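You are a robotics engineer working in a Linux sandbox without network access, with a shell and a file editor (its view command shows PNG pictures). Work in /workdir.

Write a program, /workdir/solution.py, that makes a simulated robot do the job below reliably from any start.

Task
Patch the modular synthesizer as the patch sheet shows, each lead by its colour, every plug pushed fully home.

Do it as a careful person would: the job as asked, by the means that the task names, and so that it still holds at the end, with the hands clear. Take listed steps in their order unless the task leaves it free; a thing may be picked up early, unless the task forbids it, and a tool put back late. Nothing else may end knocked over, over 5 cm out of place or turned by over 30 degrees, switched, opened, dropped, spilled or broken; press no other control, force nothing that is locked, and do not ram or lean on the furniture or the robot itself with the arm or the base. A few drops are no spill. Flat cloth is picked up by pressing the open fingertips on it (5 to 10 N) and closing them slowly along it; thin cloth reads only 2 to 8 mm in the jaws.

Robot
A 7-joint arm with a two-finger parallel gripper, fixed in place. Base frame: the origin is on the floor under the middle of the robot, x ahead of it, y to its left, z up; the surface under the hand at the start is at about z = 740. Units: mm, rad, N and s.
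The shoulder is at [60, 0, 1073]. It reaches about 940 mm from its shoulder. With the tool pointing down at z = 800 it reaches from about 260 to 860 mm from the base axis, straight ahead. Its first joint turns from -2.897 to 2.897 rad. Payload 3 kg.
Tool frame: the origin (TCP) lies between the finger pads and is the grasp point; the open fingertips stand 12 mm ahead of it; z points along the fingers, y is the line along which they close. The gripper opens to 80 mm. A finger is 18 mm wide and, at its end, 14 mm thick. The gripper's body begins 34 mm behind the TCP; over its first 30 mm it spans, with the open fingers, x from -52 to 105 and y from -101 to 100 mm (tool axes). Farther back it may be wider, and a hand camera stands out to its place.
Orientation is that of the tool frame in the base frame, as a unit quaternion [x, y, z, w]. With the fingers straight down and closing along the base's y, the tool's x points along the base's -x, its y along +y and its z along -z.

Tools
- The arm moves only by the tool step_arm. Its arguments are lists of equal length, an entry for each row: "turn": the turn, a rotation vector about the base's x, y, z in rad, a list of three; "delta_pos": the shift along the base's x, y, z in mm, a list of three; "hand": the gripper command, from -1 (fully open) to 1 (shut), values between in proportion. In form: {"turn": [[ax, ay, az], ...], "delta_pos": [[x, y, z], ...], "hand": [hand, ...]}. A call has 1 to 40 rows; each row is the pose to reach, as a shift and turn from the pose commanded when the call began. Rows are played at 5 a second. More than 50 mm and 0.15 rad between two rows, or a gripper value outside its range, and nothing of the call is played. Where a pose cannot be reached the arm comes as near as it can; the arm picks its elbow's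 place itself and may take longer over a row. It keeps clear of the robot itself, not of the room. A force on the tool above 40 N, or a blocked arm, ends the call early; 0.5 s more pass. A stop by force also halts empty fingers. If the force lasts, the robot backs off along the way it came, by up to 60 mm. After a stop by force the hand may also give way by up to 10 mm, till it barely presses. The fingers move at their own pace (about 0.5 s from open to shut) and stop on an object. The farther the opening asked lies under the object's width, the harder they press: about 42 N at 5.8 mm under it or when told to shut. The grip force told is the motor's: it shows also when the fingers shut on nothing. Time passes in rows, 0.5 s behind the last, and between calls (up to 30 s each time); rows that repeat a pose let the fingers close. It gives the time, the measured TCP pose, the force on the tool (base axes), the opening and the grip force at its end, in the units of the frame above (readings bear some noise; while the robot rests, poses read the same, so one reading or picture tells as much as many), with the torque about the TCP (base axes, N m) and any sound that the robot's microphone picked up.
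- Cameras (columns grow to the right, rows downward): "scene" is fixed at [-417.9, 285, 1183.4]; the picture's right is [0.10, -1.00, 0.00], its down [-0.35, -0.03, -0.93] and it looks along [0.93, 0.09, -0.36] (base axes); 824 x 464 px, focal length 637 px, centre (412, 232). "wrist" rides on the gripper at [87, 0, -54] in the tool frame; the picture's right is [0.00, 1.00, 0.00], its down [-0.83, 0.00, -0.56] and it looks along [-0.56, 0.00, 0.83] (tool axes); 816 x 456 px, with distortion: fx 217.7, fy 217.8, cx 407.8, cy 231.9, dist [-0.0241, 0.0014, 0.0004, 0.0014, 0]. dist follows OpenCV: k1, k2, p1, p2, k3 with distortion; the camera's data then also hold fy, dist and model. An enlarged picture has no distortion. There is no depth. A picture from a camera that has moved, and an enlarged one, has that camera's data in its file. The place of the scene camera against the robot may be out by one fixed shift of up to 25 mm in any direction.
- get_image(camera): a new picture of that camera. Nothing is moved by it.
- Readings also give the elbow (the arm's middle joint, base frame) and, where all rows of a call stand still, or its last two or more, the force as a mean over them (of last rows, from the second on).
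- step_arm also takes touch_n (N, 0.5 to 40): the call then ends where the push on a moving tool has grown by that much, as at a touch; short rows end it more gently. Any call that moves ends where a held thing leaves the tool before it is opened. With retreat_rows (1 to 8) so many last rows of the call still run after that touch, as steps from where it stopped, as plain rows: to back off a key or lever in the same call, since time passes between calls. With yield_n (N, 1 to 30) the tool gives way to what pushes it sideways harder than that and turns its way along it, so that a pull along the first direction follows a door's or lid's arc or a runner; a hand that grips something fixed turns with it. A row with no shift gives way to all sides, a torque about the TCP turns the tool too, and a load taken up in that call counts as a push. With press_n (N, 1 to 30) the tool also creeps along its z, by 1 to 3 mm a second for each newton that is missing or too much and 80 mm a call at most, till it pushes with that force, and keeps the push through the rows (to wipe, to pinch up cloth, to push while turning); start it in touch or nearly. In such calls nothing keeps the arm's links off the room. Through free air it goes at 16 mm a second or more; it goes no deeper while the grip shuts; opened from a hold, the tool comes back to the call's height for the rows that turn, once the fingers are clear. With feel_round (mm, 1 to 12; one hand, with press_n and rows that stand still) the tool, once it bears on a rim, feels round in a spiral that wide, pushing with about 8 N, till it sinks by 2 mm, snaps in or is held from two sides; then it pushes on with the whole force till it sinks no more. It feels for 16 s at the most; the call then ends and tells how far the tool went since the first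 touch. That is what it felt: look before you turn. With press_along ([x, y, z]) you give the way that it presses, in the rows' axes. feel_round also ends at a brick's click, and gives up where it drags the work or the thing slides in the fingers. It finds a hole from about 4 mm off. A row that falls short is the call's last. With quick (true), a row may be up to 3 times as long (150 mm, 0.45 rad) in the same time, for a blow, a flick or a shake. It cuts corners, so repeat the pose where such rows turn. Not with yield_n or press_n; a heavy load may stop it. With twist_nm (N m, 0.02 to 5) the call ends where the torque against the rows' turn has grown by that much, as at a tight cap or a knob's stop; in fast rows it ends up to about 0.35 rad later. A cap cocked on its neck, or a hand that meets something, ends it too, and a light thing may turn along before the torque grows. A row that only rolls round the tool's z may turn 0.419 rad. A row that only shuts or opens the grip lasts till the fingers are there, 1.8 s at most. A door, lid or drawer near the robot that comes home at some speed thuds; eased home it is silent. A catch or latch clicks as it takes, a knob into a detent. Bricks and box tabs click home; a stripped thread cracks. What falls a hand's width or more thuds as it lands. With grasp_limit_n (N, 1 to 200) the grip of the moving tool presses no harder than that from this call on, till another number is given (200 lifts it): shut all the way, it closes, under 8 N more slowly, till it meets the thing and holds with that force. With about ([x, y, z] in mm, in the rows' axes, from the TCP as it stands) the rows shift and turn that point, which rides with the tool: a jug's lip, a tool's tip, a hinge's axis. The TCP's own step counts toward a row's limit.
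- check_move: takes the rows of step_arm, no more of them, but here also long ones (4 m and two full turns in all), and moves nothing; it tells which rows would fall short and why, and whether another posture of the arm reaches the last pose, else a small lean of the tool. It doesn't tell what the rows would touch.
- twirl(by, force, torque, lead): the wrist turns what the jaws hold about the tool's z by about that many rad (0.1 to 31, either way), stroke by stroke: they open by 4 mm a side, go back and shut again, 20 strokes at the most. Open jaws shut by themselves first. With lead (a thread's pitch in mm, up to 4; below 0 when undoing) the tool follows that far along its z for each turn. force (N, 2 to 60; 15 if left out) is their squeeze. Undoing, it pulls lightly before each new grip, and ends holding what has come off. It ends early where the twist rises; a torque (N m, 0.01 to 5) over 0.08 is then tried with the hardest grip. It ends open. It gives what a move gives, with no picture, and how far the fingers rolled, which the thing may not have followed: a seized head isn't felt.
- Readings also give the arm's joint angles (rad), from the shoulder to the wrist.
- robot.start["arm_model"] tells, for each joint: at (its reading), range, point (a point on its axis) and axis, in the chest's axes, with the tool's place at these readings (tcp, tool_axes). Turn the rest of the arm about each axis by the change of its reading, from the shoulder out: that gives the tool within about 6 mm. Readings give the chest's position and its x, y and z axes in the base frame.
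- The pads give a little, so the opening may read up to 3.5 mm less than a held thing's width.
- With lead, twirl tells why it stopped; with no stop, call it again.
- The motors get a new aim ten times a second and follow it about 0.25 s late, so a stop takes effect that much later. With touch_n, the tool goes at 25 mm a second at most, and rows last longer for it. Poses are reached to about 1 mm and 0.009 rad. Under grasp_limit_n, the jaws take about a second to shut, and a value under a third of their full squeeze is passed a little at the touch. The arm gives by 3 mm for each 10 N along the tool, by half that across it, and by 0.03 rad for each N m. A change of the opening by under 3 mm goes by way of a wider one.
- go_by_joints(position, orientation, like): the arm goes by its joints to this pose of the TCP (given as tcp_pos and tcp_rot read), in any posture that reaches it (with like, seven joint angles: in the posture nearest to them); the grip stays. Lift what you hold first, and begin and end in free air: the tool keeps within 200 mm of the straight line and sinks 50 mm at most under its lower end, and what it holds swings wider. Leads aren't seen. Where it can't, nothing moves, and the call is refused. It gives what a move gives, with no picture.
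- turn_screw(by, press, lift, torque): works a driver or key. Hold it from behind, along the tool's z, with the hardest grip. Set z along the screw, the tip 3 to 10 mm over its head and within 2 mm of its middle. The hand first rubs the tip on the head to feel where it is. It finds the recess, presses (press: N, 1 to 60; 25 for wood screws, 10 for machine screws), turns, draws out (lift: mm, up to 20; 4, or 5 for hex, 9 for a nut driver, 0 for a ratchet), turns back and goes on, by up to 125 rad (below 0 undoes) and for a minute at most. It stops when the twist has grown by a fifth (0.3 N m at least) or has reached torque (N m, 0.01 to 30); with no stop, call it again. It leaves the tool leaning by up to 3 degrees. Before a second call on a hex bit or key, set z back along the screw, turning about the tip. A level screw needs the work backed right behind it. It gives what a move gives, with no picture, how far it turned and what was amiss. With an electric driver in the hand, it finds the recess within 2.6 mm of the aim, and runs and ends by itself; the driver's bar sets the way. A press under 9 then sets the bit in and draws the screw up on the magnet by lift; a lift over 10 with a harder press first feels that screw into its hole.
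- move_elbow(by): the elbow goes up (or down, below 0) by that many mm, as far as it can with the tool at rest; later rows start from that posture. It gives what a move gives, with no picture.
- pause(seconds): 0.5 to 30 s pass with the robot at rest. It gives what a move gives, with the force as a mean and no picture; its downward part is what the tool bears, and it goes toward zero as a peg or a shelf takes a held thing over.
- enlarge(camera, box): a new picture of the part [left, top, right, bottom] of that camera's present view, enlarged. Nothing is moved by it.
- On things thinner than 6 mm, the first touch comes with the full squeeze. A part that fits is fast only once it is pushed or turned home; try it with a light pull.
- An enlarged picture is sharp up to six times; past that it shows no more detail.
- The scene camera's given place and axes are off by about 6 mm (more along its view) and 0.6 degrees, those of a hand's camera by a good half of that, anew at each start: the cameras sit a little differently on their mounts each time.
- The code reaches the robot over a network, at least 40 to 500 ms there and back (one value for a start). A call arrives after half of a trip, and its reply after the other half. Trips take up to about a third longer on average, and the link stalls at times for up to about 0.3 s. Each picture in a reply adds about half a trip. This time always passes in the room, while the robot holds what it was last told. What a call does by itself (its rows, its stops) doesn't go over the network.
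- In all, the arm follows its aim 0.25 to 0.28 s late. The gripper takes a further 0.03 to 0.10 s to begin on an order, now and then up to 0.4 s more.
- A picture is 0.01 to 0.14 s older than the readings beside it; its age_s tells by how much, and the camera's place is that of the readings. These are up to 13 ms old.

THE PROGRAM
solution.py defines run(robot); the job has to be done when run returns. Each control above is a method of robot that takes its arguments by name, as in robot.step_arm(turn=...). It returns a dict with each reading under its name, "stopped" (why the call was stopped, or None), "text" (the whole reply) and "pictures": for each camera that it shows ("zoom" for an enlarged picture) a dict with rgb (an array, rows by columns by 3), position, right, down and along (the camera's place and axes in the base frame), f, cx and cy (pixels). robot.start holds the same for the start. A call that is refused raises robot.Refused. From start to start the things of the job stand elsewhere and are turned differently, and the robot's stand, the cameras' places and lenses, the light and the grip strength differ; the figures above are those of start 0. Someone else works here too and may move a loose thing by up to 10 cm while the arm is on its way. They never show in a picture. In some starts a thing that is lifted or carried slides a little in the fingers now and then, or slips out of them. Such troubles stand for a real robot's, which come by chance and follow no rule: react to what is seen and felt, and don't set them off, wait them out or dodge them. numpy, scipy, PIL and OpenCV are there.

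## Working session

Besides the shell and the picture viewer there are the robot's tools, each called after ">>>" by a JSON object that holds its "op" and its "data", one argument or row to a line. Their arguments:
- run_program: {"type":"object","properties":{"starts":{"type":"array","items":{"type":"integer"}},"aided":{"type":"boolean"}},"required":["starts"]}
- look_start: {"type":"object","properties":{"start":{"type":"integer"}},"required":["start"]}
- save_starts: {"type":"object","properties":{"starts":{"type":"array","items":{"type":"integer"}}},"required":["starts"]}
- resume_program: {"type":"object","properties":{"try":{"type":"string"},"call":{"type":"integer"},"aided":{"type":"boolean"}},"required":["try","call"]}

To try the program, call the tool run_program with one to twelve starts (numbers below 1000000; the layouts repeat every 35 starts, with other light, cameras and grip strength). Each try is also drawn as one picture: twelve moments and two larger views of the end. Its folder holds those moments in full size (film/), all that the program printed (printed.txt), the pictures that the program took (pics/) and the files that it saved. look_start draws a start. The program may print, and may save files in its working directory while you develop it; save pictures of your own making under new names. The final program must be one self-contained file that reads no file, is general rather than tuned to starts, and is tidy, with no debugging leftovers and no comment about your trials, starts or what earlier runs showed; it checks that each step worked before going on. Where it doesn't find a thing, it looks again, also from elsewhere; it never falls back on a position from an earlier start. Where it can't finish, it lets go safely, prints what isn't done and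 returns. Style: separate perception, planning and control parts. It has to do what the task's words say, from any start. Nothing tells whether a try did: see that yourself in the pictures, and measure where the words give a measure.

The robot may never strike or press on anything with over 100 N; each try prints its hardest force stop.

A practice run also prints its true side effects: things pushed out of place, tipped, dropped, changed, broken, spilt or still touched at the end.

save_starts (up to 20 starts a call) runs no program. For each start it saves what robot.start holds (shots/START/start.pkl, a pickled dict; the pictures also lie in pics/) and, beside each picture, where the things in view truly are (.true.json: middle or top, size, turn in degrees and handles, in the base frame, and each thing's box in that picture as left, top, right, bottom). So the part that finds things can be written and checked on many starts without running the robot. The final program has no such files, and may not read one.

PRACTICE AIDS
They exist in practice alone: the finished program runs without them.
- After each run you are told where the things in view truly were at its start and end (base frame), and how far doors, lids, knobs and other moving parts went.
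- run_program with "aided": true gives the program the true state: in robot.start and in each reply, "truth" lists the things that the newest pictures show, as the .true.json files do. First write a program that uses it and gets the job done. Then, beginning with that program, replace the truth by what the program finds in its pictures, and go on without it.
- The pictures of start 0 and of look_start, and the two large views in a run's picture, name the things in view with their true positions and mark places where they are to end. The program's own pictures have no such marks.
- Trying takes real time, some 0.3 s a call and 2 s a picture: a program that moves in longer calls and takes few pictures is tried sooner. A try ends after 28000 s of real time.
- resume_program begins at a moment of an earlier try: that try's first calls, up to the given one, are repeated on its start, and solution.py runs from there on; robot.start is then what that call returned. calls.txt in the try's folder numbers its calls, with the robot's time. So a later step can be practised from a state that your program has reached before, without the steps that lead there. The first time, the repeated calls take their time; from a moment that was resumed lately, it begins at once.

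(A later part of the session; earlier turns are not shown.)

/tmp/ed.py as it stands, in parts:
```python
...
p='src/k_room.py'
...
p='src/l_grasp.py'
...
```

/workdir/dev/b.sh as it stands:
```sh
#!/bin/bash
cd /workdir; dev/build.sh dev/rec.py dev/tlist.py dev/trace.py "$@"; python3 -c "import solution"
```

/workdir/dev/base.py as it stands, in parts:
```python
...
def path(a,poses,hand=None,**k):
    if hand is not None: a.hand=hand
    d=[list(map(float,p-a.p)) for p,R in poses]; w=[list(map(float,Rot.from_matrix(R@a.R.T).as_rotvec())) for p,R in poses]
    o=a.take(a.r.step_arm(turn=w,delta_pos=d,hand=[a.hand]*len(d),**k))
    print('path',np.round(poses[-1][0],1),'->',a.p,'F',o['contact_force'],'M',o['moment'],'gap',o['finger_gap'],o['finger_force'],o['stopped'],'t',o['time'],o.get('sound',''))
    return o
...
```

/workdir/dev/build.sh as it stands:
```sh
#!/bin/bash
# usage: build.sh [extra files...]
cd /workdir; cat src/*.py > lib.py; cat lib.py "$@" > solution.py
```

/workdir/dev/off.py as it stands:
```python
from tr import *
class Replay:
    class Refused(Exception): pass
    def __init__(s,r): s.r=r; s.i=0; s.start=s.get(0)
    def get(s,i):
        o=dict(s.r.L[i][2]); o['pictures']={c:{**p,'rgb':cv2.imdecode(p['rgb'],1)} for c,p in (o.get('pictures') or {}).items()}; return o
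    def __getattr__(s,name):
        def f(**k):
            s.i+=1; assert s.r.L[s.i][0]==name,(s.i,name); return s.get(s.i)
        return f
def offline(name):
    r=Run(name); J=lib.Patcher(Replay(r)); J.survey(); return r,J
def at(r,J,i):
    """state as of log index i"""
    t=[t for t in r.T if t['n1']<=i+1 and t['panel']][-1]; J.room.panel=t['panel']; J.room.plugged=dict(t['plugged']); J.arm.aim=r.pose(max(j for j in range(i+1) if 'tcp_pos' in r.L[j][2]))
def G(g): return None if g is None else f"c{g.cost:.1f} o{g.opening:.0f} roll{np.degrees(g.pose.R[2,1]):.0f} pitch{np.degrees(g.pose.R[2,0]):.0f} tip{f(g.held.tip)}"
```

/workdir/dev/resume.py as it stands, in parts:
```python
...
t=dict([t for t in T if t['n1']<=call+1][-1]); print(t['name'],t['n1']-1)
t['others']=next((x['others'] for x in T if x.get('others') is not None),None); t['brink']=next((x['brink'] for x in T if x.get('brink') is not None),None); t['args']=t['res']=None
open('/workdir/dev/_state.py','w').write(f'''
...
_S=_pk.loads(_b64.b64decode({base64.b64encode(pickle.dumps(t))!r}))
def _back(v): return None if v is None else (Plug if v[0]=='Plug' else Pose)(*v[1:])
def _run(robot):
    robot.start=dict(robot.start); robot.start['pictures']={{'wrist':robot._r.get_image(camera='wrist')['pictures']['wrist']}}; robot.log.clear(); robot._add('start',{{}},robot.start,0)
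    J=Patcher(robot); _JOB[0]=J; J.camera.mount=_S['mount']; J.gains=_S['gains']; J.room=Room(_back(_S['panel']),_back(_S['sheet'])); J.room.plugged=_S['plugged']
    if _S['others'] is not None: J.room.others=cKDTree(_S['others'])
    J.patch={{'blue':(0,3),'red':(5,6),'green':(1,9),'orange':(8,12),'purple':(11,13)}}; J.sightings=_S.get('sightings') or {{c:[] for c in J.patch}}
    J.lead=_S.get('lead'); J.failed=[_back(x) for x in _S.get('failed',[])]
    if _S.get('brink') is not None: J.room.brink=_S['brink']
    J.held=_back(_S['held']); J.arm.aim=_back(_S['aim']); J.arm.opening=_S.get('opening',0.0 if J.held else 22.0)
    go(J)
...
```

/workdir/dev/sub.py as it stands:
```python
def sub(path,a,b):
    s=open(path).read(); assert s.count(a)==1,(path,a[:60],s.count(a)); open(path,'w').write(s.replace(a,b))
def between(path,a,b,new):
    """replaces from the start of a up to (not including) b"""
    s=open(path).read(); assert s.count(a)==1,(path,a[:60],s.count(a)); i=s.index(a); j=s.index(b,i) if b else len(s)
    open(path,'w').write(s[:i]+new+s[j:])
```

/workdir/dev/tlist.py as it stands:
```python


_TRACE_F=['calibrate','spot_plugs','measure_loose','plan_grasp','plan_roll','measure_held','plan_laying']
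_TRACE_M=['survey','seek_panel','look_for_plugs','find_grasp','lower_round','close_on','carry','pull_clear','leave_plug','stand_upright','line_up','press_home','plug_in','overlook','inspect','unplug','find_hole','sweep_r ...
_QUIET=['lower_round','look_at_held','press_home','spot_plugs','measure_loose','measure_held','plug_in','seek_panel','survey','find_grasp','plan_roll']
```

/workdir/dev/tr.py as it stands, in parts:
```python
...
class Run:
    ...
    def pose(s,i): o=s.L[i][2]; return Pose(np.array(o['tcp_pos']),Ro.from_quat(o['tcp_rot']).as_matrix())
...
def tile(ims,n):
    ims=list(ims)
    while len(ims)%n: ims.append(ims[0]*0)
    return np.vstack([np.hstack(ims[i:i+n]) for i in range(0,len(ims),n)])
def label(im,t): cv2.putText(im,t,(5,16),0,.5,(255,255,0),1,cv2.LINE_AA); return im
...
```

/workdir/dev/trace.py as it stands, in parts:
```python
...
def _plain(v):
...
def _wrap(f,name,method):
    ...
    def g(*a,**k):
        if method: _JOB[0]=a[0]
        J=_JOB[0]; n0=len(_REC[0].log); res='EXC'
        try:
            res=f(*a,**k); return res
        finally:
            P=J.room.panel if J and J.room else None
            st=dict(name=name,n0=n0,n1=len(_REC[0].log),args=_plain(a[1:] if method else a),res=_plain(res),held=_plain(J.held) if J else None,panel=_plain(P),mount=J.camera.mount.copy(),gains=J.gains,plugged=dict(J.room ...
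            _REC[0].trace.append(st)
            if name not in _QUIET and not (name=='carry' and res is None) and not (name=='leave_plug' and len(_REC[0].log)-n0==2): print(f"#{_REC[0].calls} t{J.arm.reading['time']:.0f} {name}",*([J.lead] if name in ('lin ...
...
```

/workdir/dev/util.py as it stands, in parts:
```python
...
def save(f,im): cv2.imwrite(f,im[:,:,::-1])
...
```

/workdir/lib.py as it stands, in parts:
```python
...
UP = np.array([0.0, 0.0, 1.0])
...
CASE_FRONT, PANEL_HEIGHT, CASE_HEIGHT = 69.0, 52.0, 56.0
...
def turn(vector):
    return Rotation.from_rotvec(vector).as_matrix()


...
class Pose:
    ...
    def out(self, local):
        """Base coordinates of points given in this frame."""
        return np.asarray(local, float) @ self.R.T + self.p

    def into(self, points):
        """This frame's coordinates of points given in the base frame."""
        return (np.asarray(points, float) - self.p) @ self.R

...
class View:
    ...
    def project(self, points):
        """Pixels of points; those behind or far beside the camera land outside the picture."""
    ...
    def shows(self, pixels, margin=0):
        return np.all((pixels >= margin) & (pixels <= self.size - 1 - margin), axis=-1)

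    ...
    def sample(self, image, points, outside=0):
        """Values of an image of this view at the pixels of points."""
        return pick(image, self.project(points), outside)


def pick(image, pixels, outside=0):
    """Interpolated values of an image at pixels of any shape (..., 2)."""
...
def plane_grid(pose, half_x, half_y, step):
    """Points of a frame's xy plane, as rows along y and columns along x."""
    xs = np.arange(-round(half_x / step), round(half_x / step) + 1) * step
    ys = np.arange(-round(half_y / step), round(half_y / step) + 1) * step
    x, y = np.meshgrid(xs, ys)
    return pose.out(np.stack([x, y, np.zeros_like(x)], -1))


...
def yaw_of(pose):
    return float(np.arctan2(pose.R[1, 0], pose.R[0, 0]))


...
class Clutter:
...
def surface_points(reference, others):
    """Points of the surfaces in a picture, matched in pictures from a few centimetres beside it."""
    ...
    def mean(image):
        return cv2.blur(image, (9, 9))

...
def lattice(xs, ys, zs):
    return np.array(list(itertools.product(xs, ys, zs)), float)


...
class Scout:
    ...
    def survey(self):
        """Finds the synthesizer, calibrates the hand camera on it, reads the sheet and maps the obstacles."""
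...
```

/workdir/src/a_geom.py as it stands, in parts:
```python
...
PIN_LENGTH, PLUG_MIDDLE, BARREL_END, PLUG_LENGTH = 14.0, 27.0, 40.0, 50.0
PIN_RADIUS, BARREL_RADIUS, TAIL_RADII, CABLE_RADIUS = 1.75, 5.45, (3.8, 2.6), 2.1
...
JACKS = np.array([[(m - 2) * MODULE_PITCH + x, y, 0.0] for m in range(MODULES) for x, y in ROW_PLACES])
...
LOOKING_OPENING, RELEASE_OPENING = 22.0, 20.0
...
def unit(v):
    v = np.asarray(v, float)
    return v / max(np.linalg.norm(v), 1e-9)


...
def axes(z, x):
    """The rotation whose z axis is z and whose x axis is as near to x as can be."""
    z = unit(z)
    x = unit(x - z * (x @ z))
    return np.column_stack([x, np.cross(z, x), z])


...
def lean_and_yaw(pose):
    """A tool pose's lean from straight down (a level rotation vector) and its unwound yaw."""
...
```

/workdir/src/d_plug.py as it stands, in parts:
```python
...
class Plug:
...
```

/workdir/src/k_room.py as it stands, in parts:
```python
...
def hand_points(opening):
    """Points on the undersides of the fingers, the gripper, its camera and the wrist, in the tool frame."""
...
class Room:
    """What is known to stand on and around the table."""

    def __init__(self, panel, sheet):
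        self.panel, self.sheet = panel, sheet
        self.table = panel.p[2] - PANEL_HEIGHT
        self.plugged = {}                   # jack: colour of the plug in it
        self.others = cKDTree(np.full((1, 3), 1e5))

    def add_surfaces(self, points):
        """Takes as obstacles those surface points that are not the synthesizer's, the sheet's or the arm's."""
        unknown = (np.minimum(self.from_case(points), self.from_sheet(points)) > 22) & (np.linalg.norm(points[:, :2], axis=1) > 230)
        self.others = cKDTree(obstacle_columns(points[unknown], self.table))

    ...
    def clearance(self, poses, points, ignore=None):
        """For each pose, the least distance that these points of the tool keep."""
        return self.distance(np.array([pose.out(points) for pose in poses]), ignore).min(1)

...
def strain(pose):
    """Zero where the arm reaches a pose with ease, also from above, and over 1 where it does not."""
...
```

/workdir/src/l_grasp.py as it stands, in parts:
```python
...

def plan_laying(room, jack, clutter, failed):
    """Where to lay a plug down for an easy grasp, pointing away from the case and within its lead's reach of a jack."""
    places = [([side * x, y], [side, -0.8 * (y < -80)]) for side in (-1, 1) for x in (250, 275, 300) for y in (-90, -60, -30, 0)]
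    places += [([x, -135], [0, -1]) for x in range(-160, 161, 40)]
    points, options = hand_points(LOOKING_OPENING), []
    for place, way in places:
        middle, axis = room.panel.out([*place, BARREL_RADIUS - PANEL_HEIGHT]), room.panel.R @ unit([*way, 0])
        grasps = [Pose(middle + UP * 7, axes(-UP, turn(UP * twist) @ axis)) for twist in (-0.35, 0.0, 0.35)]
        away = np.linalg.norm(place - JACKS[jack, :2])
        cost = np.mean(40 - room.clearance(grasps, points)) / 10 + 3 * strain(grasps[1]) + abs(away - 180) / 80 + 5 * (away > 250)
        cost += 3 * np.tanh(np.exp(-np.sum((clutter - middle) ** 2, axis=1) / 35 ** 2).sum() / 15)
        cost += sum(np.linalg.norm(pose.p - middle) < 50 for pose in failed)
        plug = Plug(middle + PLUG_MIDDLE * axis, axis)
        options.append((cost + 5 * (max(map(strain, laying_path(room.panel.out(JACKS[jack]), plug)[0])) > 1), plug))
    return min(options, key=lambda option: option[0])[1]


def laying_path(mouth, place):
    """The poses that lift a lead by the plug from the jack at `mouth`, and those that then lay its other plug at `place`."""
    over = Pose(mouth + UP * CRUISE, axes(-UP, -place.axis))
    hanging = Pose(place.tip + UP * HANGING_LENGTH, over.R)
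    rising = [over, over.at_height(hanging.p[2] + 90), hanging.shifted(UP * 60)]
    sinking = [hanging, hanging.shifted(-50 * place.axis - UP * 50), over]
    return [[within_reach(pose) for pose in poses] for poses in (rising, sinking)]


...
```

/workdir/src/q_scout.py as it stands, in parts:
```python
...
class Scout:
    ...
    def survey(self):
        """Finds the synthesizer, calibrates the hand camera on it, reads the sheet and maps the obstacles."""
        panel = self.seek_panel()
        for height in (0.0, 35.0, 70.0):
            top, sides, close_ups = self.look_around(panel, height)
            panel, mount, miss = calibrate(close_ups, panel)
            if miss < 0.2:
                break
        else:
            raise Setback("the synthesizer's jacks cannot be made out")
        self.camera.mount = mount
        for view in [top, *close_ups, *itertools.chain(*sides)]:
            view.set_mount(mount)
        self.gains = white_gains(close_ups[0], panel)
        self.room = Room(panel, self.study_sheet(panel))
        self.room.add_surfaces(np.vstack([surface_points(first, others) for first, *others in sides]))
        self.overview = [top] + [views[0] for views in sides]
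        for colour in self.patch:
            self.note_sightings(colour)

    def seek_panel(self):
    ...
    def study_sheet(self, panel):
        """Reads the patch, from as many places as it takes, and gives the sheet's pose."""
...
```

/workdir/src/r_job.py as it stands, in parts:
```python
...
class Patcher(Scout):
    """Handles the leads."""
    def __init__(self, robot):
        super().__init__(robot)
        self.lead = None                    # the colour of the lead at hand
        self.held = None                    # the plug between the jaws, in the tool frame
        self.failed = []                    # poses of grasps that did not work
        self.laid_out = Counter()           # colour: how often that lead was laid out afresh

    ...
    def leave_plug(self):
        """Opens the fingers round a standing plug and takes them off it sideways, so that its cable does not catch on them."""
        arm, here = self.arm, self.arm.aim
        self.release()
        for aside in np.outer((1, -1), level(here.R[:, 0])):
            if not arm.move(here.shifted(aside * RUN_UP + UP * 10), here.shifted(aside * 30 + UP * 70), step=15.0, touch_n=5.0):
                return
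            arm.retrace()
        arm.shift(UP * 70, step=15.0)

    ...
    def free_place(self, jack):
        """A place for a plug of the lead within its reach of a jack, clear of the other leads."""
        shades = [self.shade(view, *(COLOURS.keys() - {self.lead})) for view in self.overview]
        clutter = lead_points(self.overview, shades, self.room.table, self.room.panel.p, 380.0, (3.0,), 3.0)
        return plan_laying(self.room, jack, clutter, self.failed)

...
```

```bash
cd /workdir; grep -v '^ *$' runs/022_start33/printed.txt | cut -c1-170; python3 dev/calls.py 022_start33 0-12
```

```text
{0: 'blue', 3: 'blue', 5: 'red', 6: 'red'} Plug(tip=array([-0.92530282, -0.86506089, 41.94314211]), axis=array([ 3.78434868e-02, -8.80650552e-04,  9.99283291e-01]), suppo
True
#6 t372 leave_plug -> None
{'snap'} [1.,-0.2,-3.1]
#9 t375 overlook -> None
{'snap'}
real time 28 s, calls 10
RESULT 4 t 375.4
0 t360 start  -> (-114.3,-15.4,32.0) y-0 z(-2,0) F(-1,-1,7) g9.8/44  |g(-1.4,-0.1,15.9)t1 z808
1 t362 r9 d(0,0,-17) h1.00 touch=13.1 -> (-114.1,-15.0,26.8) y-0 z(-2,0) F(-0,0,-0) g9.8/44 heard: snap stopped in row 7:  |g(-1.7,0.2,15.7)t1 z803
2 t363 r1 d(-0,1,-3) h1.00  -> (-114.3,-15.0,26.8) y-0 z(-2,-0) F(2,-3,8) g9.8/44  |g(-1.5,0.3,15.7)t1 z803
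3 t365 r1 d(0,0,0) h0.50  -> (-114.2,-15.1,26.8) y-0 z(-2,0) F(1,-0,-0) g20.1/0  |g(-1.6,0.2,15.7)t1 z803
4 t366 r7 d(30,-0,70) h0.50 touch=5.0 -> (-101.3,-13.9,30.3) y-0 z(-2,0) F(-3,-1,-1) g20.1/0 stopped in row 3:  |g(-14.3,1.4,19.7)t0 z803
5 t368 r2 d(-13,0,-6) h0.50  -> (-113.0,-14.1,25.6) y-0 z(-2,0) F(0,-0,-0) g20.1/0  |g(-2.9,1.3,14.5)t0 z803
6 t372 r7 d(-30,0,70) h0.50 touch=5.0 -> (-143.4,-14.6,93.4) y-0 z(-2,0) F(1,0,-3) g20.1/0  
7 get_image
8 t375 r16 d(54,-55,106) h0.50  -> (-88.7,-69.2,200.7) y-90 z(0,0) F(-1,0,0) g20.1/0  
9 enlarge
```

```bash
cd /workdir; sed -i 's/here.shifted(aside \* 30 + UP \* 70), step=15.0/here.shifted(aside * 35 + UP * 100), step=15.0/; s/arm.shift(UP \* 70, step=15.0)/arm.shift(UP * 100, step=15.0)/' src/r_job.py; cat > dev/x2.py <<'EOF'

def _run(robot):
    J=Patcher(robot); J.survey()
EOF
dev/b.sh dev/x2.py
```

```text
(no output)
```

>>> {"op": "run_program", "data": {
  "starts": [33,28,26,14,18,3,15,7],
  "aided": true
}}

```text
start 33: the program ran to its end; ended at 22 s after 21 calls; force stops 0; side effects: none; picture: runs/023_start33/film.png
truly, at the start (base frame, mm): blue patch lead middle [364.0, 487.0, 742.0]; blue patch plug middle [266.0, 430.0, 745.0], turned -48.0 degrees; blue patch plug middle [296.0, 396.0, 745.0], turned -48.0 degrees; red patch lead middle [521.0, 472.0, 742.0]; red patch plug middle [408.0, 459.0, 745.0], turned -72.0 degrees; red patch plug middle [423.0, 416.0, 745.0], turned -72.0 degrees; green patch lead middle [471.0, 180.0, 742.0]; green patch plug middle [327.0, 311.0, 745.0], turned -136.0 degrees; green patch plug middle [614.0, 49.0, 745.0], turned -136.0 degrees; orange patch lead middle [871.0, 193.0, 761.0]; orange patch plug middle [824.0,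 135.0, 745.0], turned -25.0 degrees; orange patch plug middle [865.0, 111.0, 745.0], turned -29.0 degrees; purple patch lead middle [809.0, 130.0, 744.0]; purple patch plug middle [733.0, 47.0, 745.0], turned -31.0 degrees; purple patch plug middle [772.0, 23.0, 745.0], turned -31.0 degrees; address label middle [320.0, 600.0, 815.0], turned -45.0 degrees
truly, at the end (base frame, mm): blue patch lead middle [364.0, 487.0, 742.0]; blue patch plug middle [266.0, 430.0, 745.0], turned -48.0 degrees; blue patch plug middle [296.0, 396.0, 745.0], turned -48.0 degrees; red patch lead middle [521.0, 472.0, 742.0]; red patch plug middle [408.0, 459.0, 745.0], turned -72.0 degrees; red patch plug middle [423.0, 416.0, 745.0], turned -72.0 degrees; green patch lead middle [471.0, 180.0, 742.0]; green patch plug middle [327.0, 311.0, 745.0], turned -136.0 degrees; green patch plug middle [614.0, 49.0, 745.0], turned -136.0 degrees; orange patch lead middle [871.0, 193.0, 761.0]; orange patch plug middle [824.0, 135.0, 745.0], turned -25.0 degrees; orange patch plug middle [865.0, 111.0, 745.0], turned -29.0 degrees; purple patch lead middle [809.0, 130.0, 744.0]; purple patch plug middle [733.0, 47.0, 745.0], turned -31.0 degrees; purple patch plug middle [772.0, 23.0, 745.0], turned -31.0 degrees; modular synthesizer middle [637.0, 294.0, 768.0], turned -42.0 degrees
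                                                                                                                                                                                                                                                                                                                                                                                                                                                                                                                                                                                                                                                                                                                                                                                                                                                                                                                                                                                                                                                                                                                                                                                                                                                                                                                                                                                                                                                                                                                                                                                                                                                                                                                                                                                                                                                                                                                                                                                                                                                                                                                                                                                                                                                                                                                                                                                                                                                                                                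                                                                                   
RESULT 0 t 22.0

start 28: the program ran to its end; ended at 26 s after 21 calls; force stops 0; side effects: none; picture: runs/023_start28/film.png
truly, at the start (base frame, mm): blue patch lead middle [171.0, 451.0, 742.0]; blue patch plug middle [106.0, 355.0, 745.0], turned -14.0 degrees; blue patch plug middle [151.0, 344.0, 745.0], turned -14.0 degrees; red patch lead middle [376.0, 465.0, 742.0]; red patch plug middle [264.0, 452.0, 745.0], turned -71.0 degrees; red patch plug middle [279.0, 408.0, 745.0], turned -71.0 degrees; green patch lead middle [395.0, 74.0, 742.0]; green patch plug middle [251.0, 204.0, 745.0], turned -135.0 degrees; green patch plug middle [538.0, -57.0, 745.0], turned -135.0 degrees; orange patch lead middle [695.0, 138.0, 742.0]; orange patch plug middle [653.0, 50.0, 745.0], turned -44.0 degrees; purple patch lead middle [808.0, 89.0, 742.0]; purple patch plug middle [703.0, 45.0, 745.0], turned -56.0 degrees; purple patch plug middle [729.0, 7.0, 745.0], turned -56.0 degrees; address label middle [143.0, 564.0, 815.0], turned -45.0 degrees; modular synthesizer middle [443.0, 223.0, 768.0], turned -53.0 degrees
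truly, at the end (base frame, mm): blue patch lead middle [171.0, 451.0, 742.0]; blue patch plug middle [106.0, 355.0, 745.0], turned -14.0 degrees; blue patch plug middle [151.0, 344.0, 745.0], turned -14.0 degrees; red patch lead middle [376.0, 465.0, 742.0]; red patch plug middle [264.0, 452.0, 745.0], turned -71.0 degrees; red patch plug middle [279.0, 408.0, 745.0], turned -71.0 degrees; green patch lead middle [395.0, 74.0, 742.0]; green patch plug middle [251.0, 204.0, 745.0], turned -135.0 degrees; green patch plug middle [538.0, -57.0, 745.0], turned -135.0 degrees; orange patch lead middle [695.0, 138.0, 742.0]; orange patch plug middle [620.0, 83.0, 745.0], turned -44.0 degrees; orange patch plug middle [653.0, 50.0, 745.0], turned -44.0 degrees; purple patch lead middle [808.0, 89.0, 742.0]; purple patch plug middle [703.0, 45.0, 745.0], turned -56.0 degrees; purple patch plug middle [729.0, 7.0, 745.0], turned -56.0 degrees; modular synthesizer middle [443.0, 223.0, 768.0], turned -53.0 degrees
                                                                                                                                                                                                                                                                                                                                                                                                                                                                                                                                                                                                                                                                                                                                                                                                                                                                                                                                                                                                                                                                                                                                                                                                                                                                                                                                                                                                                                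                                                                                                                                                                                                                                                                                                                                                                                                                                                                                                                                                                                                                                                                                                                                                                                                                                                                                                                                                                                                                                                                                                                                                   
RESULT 0 t 25.3

start 26: the program ran to its end; ended at 28 s after 21 calls; force stops 0; side effects: none; picture: runs/023_start26/film.png
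truly, at the start (base frame, mm): blue patch lead middle [345.0, 527.0, 742.0]; blue patch plug middle [246.0, 472.0, 745.0], turned -49.0 degrees; blue patch plug middle [276.0, 437.0, 745.0], turned -50.0 degrees; red patch lead middle [393.0, 482.0, 742.0]; red patch plug middle [305.0, 412.0, 745.0], turned -41.0 degrees; red patch plug middle [339.0, 381.0, 745.0], turned -41.0 degrees; green patch lead middle [370.0, 176.0, 742.0]; green patch plug middle [246.0, 325.0, 745.0], turned -144.0 degrees; green patch plug middle [493.0, 26.0, 745.0], turned -144.0 degrees; orange patch lead middle [636.0, 72.0, 742.0]; orange patch plug middle [565.0, -16.0, 745.0], turned -27.0 degrees; orange patch plug middle [605.0, -37.0, 745.0], turned -28.0 degrees; purple patch lead middle [862.0, 127.0, 742.0]; purple patch plug middle [791.0, 39.0, 745.0], turned -27.0 degrees; purple patch plug middle [831.0, 18.0, 745.0], turned -27.0 degrees; address label middle [214.0, 564.0, 815.0], turned -45.0 degrees
truly, at the end (base frame, mm): blue patch lead middle [345.0, 527.0, 742.0]; blue patch plug middle [246.0, 472.0, 745.0], turned -49.0 degrees; blue patch plug middle [276.0, 437.0, 745.0], turned -50.0 degrees; red patch lead middle [393.0, 482.0, 742.0]; red patch plug middle [305.0, 412.0, 745.0], turned -41.0 degrees; red patch plug middle [339.0, 381.0, 745.0], turned -41.0 degrees; green patch lead middle [370.0, 176.0, 742.0]; green patch plug middle [246.0, 325.0, 745.0], turned -144.0 degrees; green patch plug middle [493.0, 26.0, 745.0], turned -144.0 degrees; orange patch lead middle [636.0, 72.0, 742.0]; orange patch plug middle [565.0, -16.0, 745.0], turned -27.0 degrees; orange patch plug middle [605.0, -37.0, 745.0], turned -28.0 degrees; purple patch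 lead middle [862.0, 127.0, 742.0]; purple patch plug middle [791.0, 39.0, 745.0], turned -27.0 degrees; purple patch plug middle [831.0, 18.0, 745.0], turned -27.0 degrees; modular synthesizer middle [533.0, 265.0, 768.0], turned -42.0 degrees
                                                                                                                                                                                                                                                                                                                                                                                                                                                                                                                                                                                                                                                                                                                                                                                                                                                                                                                                                                                                                                                                                                                                                                                                                                                                                                                                                                                                                                                                                                                                                                                                                                                                                                                                                                                                                                                                                                                                                                                                                                                                                                                                                                                                                                           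                                                                                                                                                                                                                                                                                                                                        
RESULT 0 t 27.1

start 14: the program ran to its end; ended at 29 s after 21 calls; force stops 0; side effects: none; picture: runs/023_start14/film.png
truly, at the start (base frame, mm): blue patch lead middle [266.0, 557.0, 742.0]; blue patch plug middle [179.0, 485.0, 745.0], turned -39.0 degrees; blue patch plug middle [215.0, 456.0, 745.0], turned -38.0 degrees; red patch lead middle [402.0, 522.0, 742.0]; red patch plug middle [293.0, 511.0, 745.0], turned -69.0 degrees; red patch plug middle [295.0, 482.0, 745.0], turned -80.0 degrees; green patch lead middle [453.0, 226.0, 742.0]; green patch plug middle [314.0, 361.0, 745.0], turned -137.0 degrees; green patch plug middle [592.0, 91.0, 745.0], turned -137.0 degrees; orange patch lead middle [775.0, 287.0, 742.0]; orange patch plug middle [697.0, 230.0, 745.0], turned -50.0 degrees; orange patch plug middle [727.0, 195.0, 745.0], turned -50.0 degrees; purple patch lead middle [823.0, 125.0, 742.0]; purple patch plug middle [710.0, 118.0, 745.0], turned -75.0 degrees; purple patch plug middle [722.0, 74.0, 745.0], turned -75.0 degrees; modular synthesizer middle [517.0, 362.0, 768.0], turned -42.0 degrees
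truly, at the end (base frame, mm): blue patch lead middle [266.0, 557.0, 742.0]; blue patch plug middle [179.0, 485.0, 745.0], turned -39.0 degrees; blue patch plug middle [215.0, 456.0, 745.0], turned -38.0 degrees; red patch lead middle [402.0, 522.0, 742.0]; red patch plug middle [293.0, 511.0, 745.0], turned -69.0 degrees; red patch plug middle [295.0, 482.0, 745.0], turned -80.0 degrees; green patch lead middle [453.0, 226.0, 742.0]; green patch plug middle [314.0, 361.0, 745.0], turned -137.0 degrees; green patch plug middle [592.0, 91.0, 745.0], turned -137.0 degrees; orange patch lead middle [775.0, 287.0, 742.0]; orange patch plug middle [697.0, 230.0, 745.0], turned -50.0 degrees; orange patch plug middle [727.0, 195.0, 745.0], turned -50.0 degrees; purple patch lead middle [823.0, 125.0, 742.0]; purple patch plug middle [710.0, 118.0, 745.0], turned -75.0 degrees; purple patch plug middle [722.0, 74.0, 745.0], turned -75.0 degrees; modular synthesizer middle [517.0, 362.0, 768.0], turned -42.0 degrees
                                                                                                                                                                                                                                                                                                                                                                                                                                                                                                                                                                                                                                                                                                                                                                                                                                                                                                                                                                                                                                                                                                                                                                                                                                                                                                                                                                                                                           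                                                                                                                                                                                                                                                                                                                                                                                                                                                                                                                                                                                                                                                                                                                                                                                                                                                                                                                                                                                                                                                                                                                                                        
RESULT 0 t 28.2

start 18: the program ran to its end; ended at 22 s after 21 calls; force stops 0; side effects: none; picture: runs/023_start18/film.png
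truly, at the start (base frame, mm): blue patch lead middle [262.0, 502.0, 742.0]; blue patch plug middle [167.0, 450.0, 745.0], turned -59.0 degrees; blue patch plug middle [190.0, 411.0, 745.0], turned -59.0 degrees; red patch lead middle [362.0, 448.0, 742.0]; red patch plug middle [249.0, 448.0, 746.0], turned -78.0 degrees; red patch plug middle [258.0, 403.0, 745.0], turned -78.0 degrees; green patch lead middle [400.0, 107.0, 742.0]; green patch plug middle [264.0, 245.0, 745.0], turned -138.0 degrees; green patch plug middle [536.0, -31.0, 745.0], turned -138.0 degrees; orange patch lead middle [794.0, 176.0, 742.0]; orange patch plug middle [687.0, 140.0, 745.0], turned -59.0 degrees; orange patch plug middle [710.0, 100.0, 745.0], turned -59.0 degrees; purple patch lead middle [709.0, 15.0, 742.0]; purple patch plug middle [630.0, -67.0, 745.0], turned -32.0 degrees; purple patch plug middle [669.0, -91.0, 745.0], turned -32.0 degrees; modular synthesizer middle [476.0, 273.0, 768.0], turned -38.0 degrees
truly, at the end (base frame, mm): blue patch lead middle [262.0, 502.0, 742.0]; blue patch plug middle [167.0, 450.0, 745.0], turned -59.0 degrees; blue patch plug middle [190.0, 411.0, 745.0], turned -59.0 degrees; red patch lead middle [362.0, 448.0, 742.0]; red patch plug middle [249.0, 448.0, 746.0], turned -78.0 degrees; red patch plug middle [258.0, 403.0, 745.0], turned -78.0 degrees; green patch lead middle [400.0, 107.0, 742.0]; green patch plug middle [264.0, 245.0, 745.0], turned -138.0 degrees; green patch plug middle [536.0, -31.0, 745.0], turned -138.0 degrees; orange patch lead middle [794.0, 176.0, 742.0]; orange patch plug middle [687.0, 140.0, 745.0], turned -59.0 degrees; orange patch plug middle [710.0, 100.0, 745.0], turned -59.0 degrees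; purple patch lead middle [709.0, 15.0, 742.0]; purple patch plug middle [630.0, -67.0, 745.0], turned -32.0 degrees; purple patch plug middle [669.0, -91.0, 745.0], turned -32.0 degrees; modular synthesizer middle [476.0, 273.0, 768.0], turned -38.0 degrees
                                                                                                                                                                                                                                                                                                                                                                                                                                                                                                                                                                                                                                                                                                                                                                                                                                                                                                                                                                                                                                                                                                                                                                                                                                                                                                                                                                                                                                                                                                                                                                                                                                                                                                                                                                                                                                                                                                                                                                                                                                                                                                                                                                                                                            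                                                                                                                                                                                                                                                                                                                                                       
RESULT 0 t 21.4

start 3: the program ran to its end; ended at 25 s after 21 calls; force stops 0; side effects: none; picture: runs/023_start3/film.png
truly, at the start (base frame, mm): blue patch lead middle [317.0, 403.0, 743.0]; blue patch plug middle [214.0, 384.0, 745.0], turned -61.0 degrees; blue patch plug middle [220.0, 331.0, 745.0], turned -64.0 degrees; red patch lead middle [407.0, 447.0, 742.0]; red patch plug middle [304.0, 401.0, 745.0], turned -52.0 degrees; red patch plug middle [328.0, 365.0, 745.0], turned -58.0 degrees; green patch lead middle [433.0, 77.0, 742.0]; green patch plug middle [304.0, 221.0, 745.0], turned -141.0 degrees; green patch plug middle [562.0, -68.0, 745.0], turned -141.0 degrees; orange patch lead middle [785.0, 158.0, 742.0]; orange patch plug middle [765.0, 75.0, 745.0], turned -25.0 degrees; purple patch lead middle [851.0, 3.0, 742.0]; purple patch plug middle [740.0, -17.0, 745.0], turned -68.0 degrees; purple patch plug middle [757.0, -60.0, 745.0], turned -68.0 degrees; address label middle [214.0, 564.0, 815.0], turned -45.0 degrees; label feeder middle [232.0, 583.0, 777.0], turned -45.0 degrees
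truly, at the end (base frame, mm): blue patch lead middle [317.0, 403.0, 743.0]; blue patch plug middle [214.0, 384.0, 745.0], turned -61.0 degrees; blue patch plug middle [220.0, 331.0, 745.0], turned -64.0 degrees; red patch lead middle [407.0, 447.0, 742.0]; red patch plug middle [304.0, 401.0, 745.0], turned -52.0 degrees; red patch plug middle [328.0, 365.0, 745.0], turned -58.0 degrees; green patch lead middle [433.0, 77.0, 742.0]; green patch plug middle [304.0, 221.0, 745.0], turned -141.0 degrees; green patch plug middle [562.0, -68.0, 745.0], turned -141.0 degrees; orange patch lead middle [785.0, 158.0, 742.0]; orange patch plug middle [723.0, 95.0, 745.0], turned -25.0 degrees; orange patch plug middle [765.0, 75.0, 745.0], turned -25.0 degrees; purple patch lead middle [851.0, 3.0, 742.0]; purple patch plug middle [740.0, -17.0, 745.0], turned -68.0 degrees; purple patch plug middle [757.0, -60.0, 745.0], turned -68.0 degrees; modular synthesizer middle [505.0, 226.0, 768.0], turned -48.0 degrees
                                                                                                                                                                                                                                                                                                                                                                                                                                                                                                                                                                                                                                                                                                                                                                                                                                                                                                                                                                                                                                                                                                                                                                                                                                                                                                                                                                                                                              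                                                                                                                                                                                                                                                                                                                                                                                                                                                                                                                                                                                                                                                                                                                                                                                                                                                                                                                                                                                                                                                                                                                                                     
RESULT 0 t 24.8

start 15: the program ran to its end; ended at 22 s after 21 calls; force stops 0; side effects: none; picture: runs/023_start15/film.png
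truly, at the start (base frame, mm): blue patch lead middle [288.0, 422.0, 742.0]; blue patch plug middle [185.0, 386.0, 745.0], turned -66.0 degrees; blue patch plug middle [203.0, 344.0, 745.0], turned -66.0 degrees; red patch lead middle [442.0, 509.0, 742.0]; red patch plug middle [361.0, 441.0, 745.0], turned -51.0 degrees; red patch plug middle [390.0, 405.0, 745.0], turned -51.0 degrees; green patch lead middle [388.0, 174.0, 742.0]; green patch plug middle [260.0, 320.0, 745.0], turned -142.0 degrees; green patch plug middle [515.0, 28.0, 745.0], turned -142.0 degrees; orange patch lead middle [792.0, 191.0, 742.0]; orange patch plug middle [745.0, 91.0, 745.0], turned -30.0 degrees; purple patch lead middle [769.0, 22.0, 742.0]; purple patch plug middle [672.0, -35.0, 745.0], turned -48.0 degrees; purple patch plug middle [703.0, -69.0, 745.0], turned -48.0 degrees; address label middle [214.0, 564.0, 815.0], turned -45.0 degrees; label feeder middle [232.0, 583.0, 777.0], turned -45.0 degrees
truly, at the end (base frame, mm): blue patch lead middle [288.0, 422.0, 742.0]; blue patch plug middle [185.0, 386.0, 745.0], turned -66.0 degrees; blue patch plug middle [203.0, 344.0, 745.0], turned -66.0 degrees; red patch lead middle [442.0, 509.0, 742.0]; red patch plug middle [361.0, 441.0, 745.0], turned -51.0 degrees; red patch plug middle [390.0, 405.0, 745.0], turned -51.0 degrees; green patch lead middle [388.0, 174.0, 742.0]; green patch plug middle [260.0, 320.0, 745.0], turned -142.0 degrees; green patch plug middle [515.0, 28.0, 745.0], turned -142.0 degrees; orange patch lead middle [792.0, 191.0, 742.0]; orange patch plug middle [706.0, 114.0, 745.0], turned -30.0 degrees; orange patch plug middle [745.0, 91.0, 745.0], turned -30.0 degrees; purple patch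 lead middle [769.0, 22.0, 742.0]; purple patch plug middle [672.0, -35.0, 745.0], turned -48.0 degrees; purple patch plug middle [703.0, -69.0, 745.0], turned -48.0 degrees; modular synthesizer middle [534.0, 252.0, 768.0], turned -43.0 degrees
                                                                                                                                                                                                                                                                                                                                                                                                                                                                                                                                                                                                                                                                                                                                                                                                                                                                                                                                                                                                                                                                                                                                                                                                                                                                                                                                                                                                                                                                                                                                                                                                                                                                                                                                                                                                                                                                                                                                                                                                                                                                                                                                                                                                                                          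                                                                                                                                                                                                                                                                                                                                         
RESULT 0 t 22.3

start 7: the program ran to its end; ended at 27 s after 21 calls; force stops 0; side effects: none; picture: runs/023_start7/film.png
truly, at the start (base frame, mm): blue patch lead middle [273.0, 430.0, 742.0]; blue patch plug middle [193.0, 350.0, 745.0], turned -33.0 degrees; blue patch plug middle [232.0, 324.0, 745.0], turned -33.0 degrees; red patch lead middle [445.0, 500.0, 742.0]; red patch plug middle [351.0, 438.0, 745.0], turned -45.0 degrees; red patch plug middle [383.0, 405.0, 745.0], turned -45.0 degrees; green patch lead middle [410.0, 231.0, 742.0]; green patch plug middle [294.0, 386.0, 746.0], turned -152.0 degrees; green patch plug middle [526.0, 76.0, 745.0], turned -146.0 degrees; orange patch lead middle [797.0, 178.0, 742.0]; orange patch plug middle [745.0, 85.0, 745.0], turned -30.0 degrees; purple patch lead middle [813.0, -90.0, 742.0]; purple patch plug middle [701.0, -83.0, 745.0], turned -85.0 degrees; purple patch plug middle [705.0, -129.0, 745.0], turned -85.0 degrees; modular synthesizer middle [539.0, 249.0, 768.0], turned -52.0 degrees; patch sheet middle [693.0, 401.0, 873.0], turned -46.0 degrees
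truly, at the end (base frame, mm): blue patch lead middle [273.0, 430.0, 742.0]; blue patch plug middle [193.0, 350.0, 745.0], turned -33.0 degrees; blue patch plug middle [232.0, 324.0, 745.0], turned -33.0 degrees; red patch lead middle [445.0, 500.0, 742.0]; red patch plug middle [351.0, 438.0, 745.0], turned -45.0 degrees; red patch plug middle [383.0, 405.0, 745.0], turned -45.0 degrees; green patch lead middle [410.0, 231.0, 742.0]; green patch plug middle [294.0, 386.0, 746.0], turned -152.0 degrees; green patch plug middle [526.0, 76.0, 745.0], turned -146.0 degrees; orange patch lead middle [797.0, 178.0, 742.0]; orange patch plug middle [705.0, 108.0, 745.0], turned -30.0 degrees; orange patch plug middle [745.0, 85.0, 745.0], turned -30.0 degrees; purple patch lead middle [813.0, -90.0, 742.0]; purple patch plug middle [701.0, -83.0, 745.0], turned -85.0 degrees; purple patch plug middle [705.0, -129.0, 745.0], turned -85.0 degrees; modular synthesizer middle [539.0, 249.0, 768.0], turned -52.0 degrees
                                                                                                                                                                                                                                                                                                                                                                                                                                                                                                                                                                                                                                                                                                                                                                                                                                                                                                                                                                                                                                                                                                                                                                                                                                                                                                                                                                                                                          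                                                                                                                                                                                                                                                                                                                                                                                                                                                                                                                                                                                                                                                                                                                                                                                                                                                                                                                                                                                                                                                                                                                                                         
RESULT 0 t 26.4
```

```bash
cd /workdir; cat > dev/t_edge.py <<'EOF'
from off import *
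ims=[]
for s in (33,28,26,14,18,3,15,7):
    r,J=offline(f'023_start{s}'); P=J.room.panel
    grid=plane_grid(Pose(P.out([0,-100,-PANEL_HEIGHT]),P.R),450,220,3.0)[::-1]
    row=[v.sample(v.rgb,grid) for v in J.overview]
    ims.append(label(np.hstack(row).copy(),str(s)))
save('v/edge.png',tile(ims,1))
EOF
cd dev; python3 t_edge.py; cat util.py | head -12
```

```text
import json,cv2,numpy as np,sys
sys.path.insert(0,'/workdir/dev')
from base import *
def load(p):
    p=p[:-4] if p.endswith('.png') else p
    d=json.load(open(p+'.json')); d={k:(np.array(v) if isinstance(v,list) else v) for k,v in d.items()}
    d['rgb']=cv2.imread(p+'.png')[:,:,::-1].copy(); return d
def rect(pic,o,u,v,W,H,s):
    xs=(np.arange(int(W*s))+.5)/s-W/2; ys=H/2-(np.arange(int(H*s))+.5)/s
    P=o+xs[None,:,None]*u+ys[:,None,None]*v
    q=proj(pic,P).astype(np.float32)
    return cv2.remap(pic['rgb'],q[...,0]-.5,q[...,1]-.5,cv2.INTER_CUBIC)
```

```bash
cd /workdir; grep -n "def save" -A3 dev/util.py; ls -la v/edge.png dev/v 2>&1 | head; find . -name edge.png
```

```text
21:def save(f,im): cv2.imwrite(f,im[:,:,::-1])
22-def loadlog(run):
23-    import glob,pickle
24-    L=pickle.load(open(glob.glob(f'/workdir/runs/{run}/log.pkl')[0],'rb'))
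ls: cannot access 'v/edge.png': No such file or directory
ls: cannot access 'dev/v': No such file or directory
```

```bash
cd /workdir; python3 dev/t_edge.py; ls -la v/edge.png
```

```text
-rw-r--r-- 1 agent agent 987738 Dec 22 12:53 v/edge.png
```

View /workdir/v/edge.png

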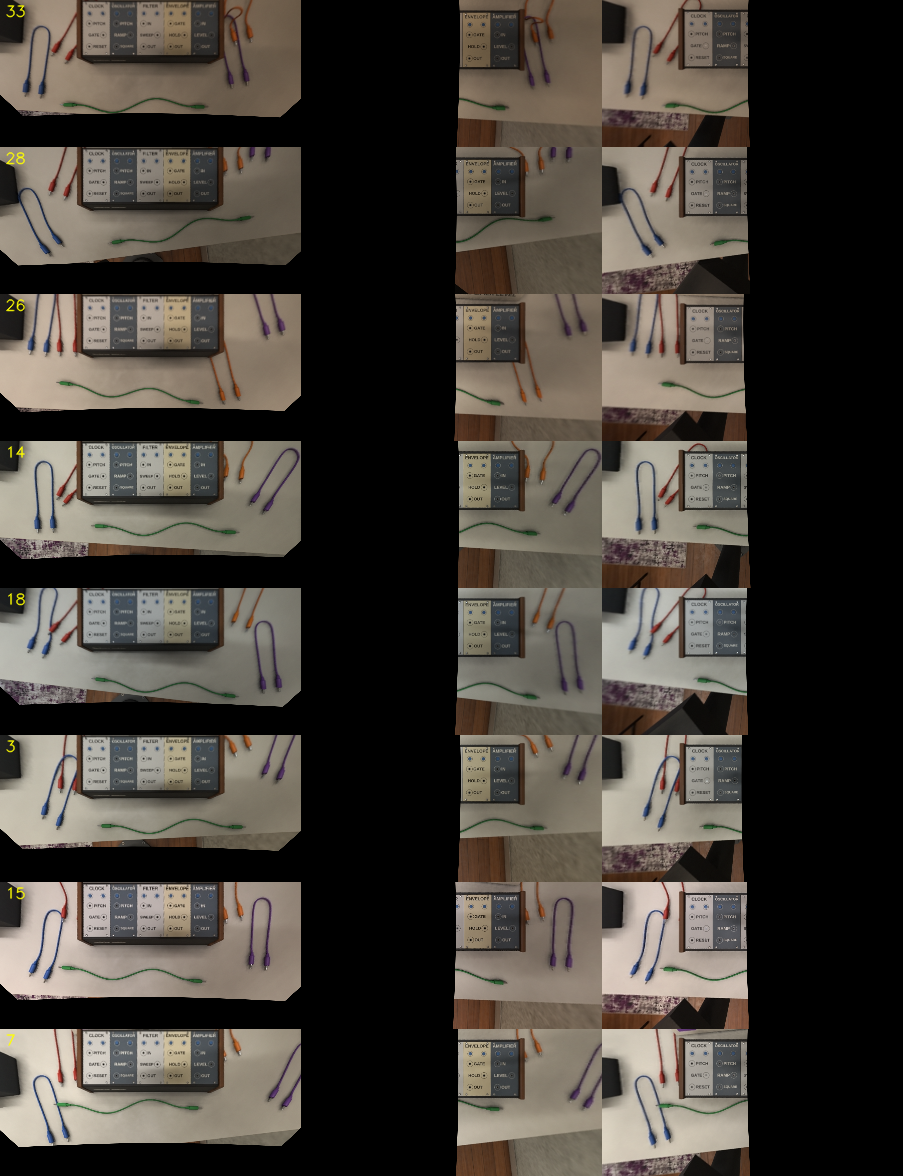

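```bash
cd /workdir; cat >> src/e_room.py <<'EOF'


def find_brink(views, panel):
    """A frame on the table's front edge, with y across the table: the line where an even surface ends most clearly."""
    table = Pose(panel.out([0.0, -230.0, -PANEL_HEIGHT]), panel.R)
    grid, steps = plane_grid(table, 400.0, 240.0, 2.0), []
    for view in views:
        plan = cv2.GaussianBlur(np.log(view.sample(view.rgb, grid).astype(np.float32) + 10), (0, 0), 1.0)
        change = np.tanh(np.linalg.norm(np.roll(plan, 2, axis=0) - np.roll(plan, -2, axis=0), axis=-1) / 0.2)
        shown = ndimage.minimum_filter(view.shows(view.project(grid), 3), 11)
        steps.append((change - np.roll(change, -6, axis=0)) * shown)
    step, columns = np.max(steps, axis=0).astype(np.float32), np.arange(0.0, grid.shape[1], 4.0)
    offsets, yaws, _ = lattice(np.arange(-120.0, 100.0, 2.0), np.radians(np.arange(-30.0, 30.1, 0.5)), (0,)).T
    rows = (240.0 + offsets[:, None]) / 2 + np.outer(np.tan(yaws), columns - 200)
    best = np.argmax(pick(step, np.stack(np.broadcast_arrays(columns, rows), -1)).sum(1))
    return Pose(table.out([0.0, offsets[best], 0.0]), panel.R @ turn(UP * yaws[best]))
EOF
dev/build.sh; cat > dev/t_edge.py <<'EOF'
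from off import *
import time
for s in (33,28,26,14,18,3,15,7):
    r,J=offline(f'023_start{s}'); P=J.room.panel; t=time.time()
    B=find_brink(J.overview,P); print(s,f(P.into(B.p)),np.degrees(yaw_of(P)).round(1),np.degrees(yaw_of(B)).round(1),'origin',f(B.into([0,0,740])),round(time.time()-t,2))
EOF
python3 dev/t_edge.py
```

```text
33 (-0.0,-234.0,-52.0) -41.6 -45.1 origin (-255.6,-425.1,0.9) 0.06
28 (-0.0,-196.0,-52.0) -52.8 -45.3 origin (-128.2,-277.3,-1.5) 0.08
26 (0.0,-238.0,-52.0) -42.4 -44.9 origin (-201.3,-324.9,-1.4) 0.07
14 (-0.0,-198.0,-52.0) -41.6 -45.1 origin (-121.2,-424.5,0.7) 0.06
18 (-0.0,-206.0,-52.0) -38.3 -45.3 origin (-166.0,-326.6,0.6) 0.05
3 (0.0,-192.0,-52.0) -47.8 -45.3 origin (-185.7,-326.5,-0.7) 0.06
15 (0.0,-230.0,-52.0) -43.0 -45.0 origin (-207.5,-326.1,1.0) 0.06
7 (0.0,-232.0,-52.0) -51.7 -45.2 origin (-176.5,-327.7,-1.7) 0.06
```

```bash
cd /workdir; cat > /tmp/e3.py <<'EOF'
import sys; sys.path.insert(0,'/workdir/dev')
from sub import *
A='src/p_arm.py'; Q='src/q_scout.py'; R='src/r_job.py'; L='src/l_grasp.py'; K='src/k_room.py'; G='src/a_geom.py'; D='src/d_plug.py'
sub(K,'''    def __init__(self, panel, sheet):
        self.panel, self.sheet = panel, sheet''','''    def __init__(self, panel, sheet, brink):
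        self.panel, self.sheet, self.brink = panel, sheet, brink''')
sub(Q,'''        self.room = Room(panel, self.study_sheet(panel))
        self.room.add_surfaces(np.vstack([surface_points(first, others) for first, *others in sides]))
        self.overview = [top] + [views[0] for views in sides]
''','''        self.overview = [top] + [views[0] for views in sides]
        self.room = Room(panel, self.study_sheet(panel), find_brink(self.overview, panel))
        self.room.add_surfaces(np.vstack([surface_points(first, others) for first, *others in sides]))
''')
between(L,'def plan_laying','def laying_path','''def plan_laying(room, jack, clutter, failed):
    """Where to lay a plug down for an easy grasp, pointing away from the case and within its lead's reach of a jack."""
    places = [([side * x, y], [side, -0.8 * (y < -80)]) for side in (-1, 1) for x in (250, 275, 300) for y in (-90, -60, -30, 0)]
    places += [([x, y], [0, -1]) for x in range(-160, 161, 40) for y in (-115, -135)]
    points, mouth, options = hand_points(LOOKING_OPENING), room.panel.out(JACKS[jack]), []
    for place, way in places:
        middle, axis = room.panel.out([*place, BARREL_RADIUS - PANEL_HEIGHT]), room.panel.R @ unit([*way, 0])
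        plug = Plug(middle + PLUG_MIDDLE * axis, axis)
        grasps = [Pose(middle + UP * 7, axes(-UP, turn(UP * twist) @ axis)) for twist in (-0.35, 0.0, 0.35)]
        away = np.linalg.norm(place - JACKS[jack, :2])
        cost = np.mean(40 - room.clearance(grasps, points)) / 10 + 3 * strain(grasps[1]) + abs(away - 180) / 80 + 5 * (away > 250)
        cost += 3 * np.tanh(np.exp(-np.sum((clutter - middle) ** 2, axis=1) / 35 ** 2).sum() / 15)
        cost += sum(np.linalg.norm(pose.p - middle) < 50 for pose in failed)
        cost += max(0.0, 85 - room.brink.into(plug.tip)[1]) / 10 + 5 * (max(map(strain, laying_path(mouth, plug)[0])) > 1)
        options.append((cost, plug))
    return min(options, key=lambda option: option[0])[1]


''')
sub('dev/trace.py',"brink=getattr(J.room,'brink',None) if name=='survey' else None","brink=_plain(J.room.brink) if P else None")
sub('dev/resume.py',"\n    if _S.get('brink') is not None: J.room.brink=_S['brink']","")
sub('dev/resume.py',"t['brink']=next((x['brink'] for x in T if x.get('brink') is not None),None); ","")
sub('dev/resume.py',"_back(_S['sheet']))","_back(_S['sheet']),_back(_S.get('brink') or ('Pose',_back(_S['panel']).out([0,-220,-52]),_S['panel'][2])))")
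EOF
python3 /tmp/e3.py; dev/b.sh; cat > dev/t_lay.py <<'EOF'
from off import *
import time
for s in (33,28,26,14,18,3,15,7):
    r,J=offline(f'023_start{s}'); P=J.room.panel; out=[]
    for c,j in (('blue',0),('red',5),('green',1),('orange',12),('purple',13)):
        J.lead=c; t=time.time(); p=J.free_place(j); a,b=laying_path(P.out(JACKS[j]),p)
        out.append(f"{c[0]}{f(P.into(p.middle)[:2],0)} s{max(map(strain,a+b)):.1f} l{max(np.linalg.norm(lean_and_yaw(x)[:2]) for x in a):.1f}")
    print(s,*out,round(time.time()-t,2))
EOF
python3 dev/t_lay.py
```

```text
33 b(-275,-90) s0.0 l0.0 r(-275,-90) s0.0 l0.0 g(-275,-90) s0.0 l0.0 o(300,-60) s0.3 l0.3 p(300,-90) s0.2 l0.2 0.26
28 b(-275,-90) s0.0 l0.0 r(-275,-90) s0.0 l0.0 g(-275,-90) s0.0 l0.0 o(300,-0) s0.0 l0.0 p(300,-0) s0.0 l0.0 0.29
26 b(-275,-90) s0.0 l0.0 r(-275,-90) s0.0 l0.0 g(-275,-90) s0.0 l0.0 o(275,-90) s0.0 l0.0 p(300,-90) s0.0 l0.0 0.28
14 b(-300,-90) s0.0 l0.0 r(-275,-60) s0.0 l0.0 g(-275,-90) s0.0 l0.0 o(275,0) s0.0 l0.0 p(300,-90) s0.3 l0.0 0.29
18 b(-300,-90) s0.0 l0.0 r(-250,-0) s0.0 l0.0 g(-275,-90) s0.0 l0.0 o(300,0) s0.0 l0.0 p(300,-90) s0.0 l0.0 0.29
3 b(-275,-90) s0.0 l0.0 r(-275,-90) s0.0 l0.0 g(-275,-90) s0.0 l0.0 o(275,-60) s0.0 l0.0 p(300,-60) s0.0 l0.0 0.29
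15 b(-275,-90) s0.0 l0.0 r(-275,-90) s0.0 l0.0 g(-275,-90) s0.0 l0.0 o(300,0) s0.0 l0.0 p(300,-90) s0.0 l0.0 0.28
7 b(-275,-90) s0.0 l0.0 r(-250,0) s0.0 l0.0 g(-275,-90) s0.0 l0.0 o(300,-0) s0.0 l0.0 p(300,-90) s0.2 l0.0 0.29
```

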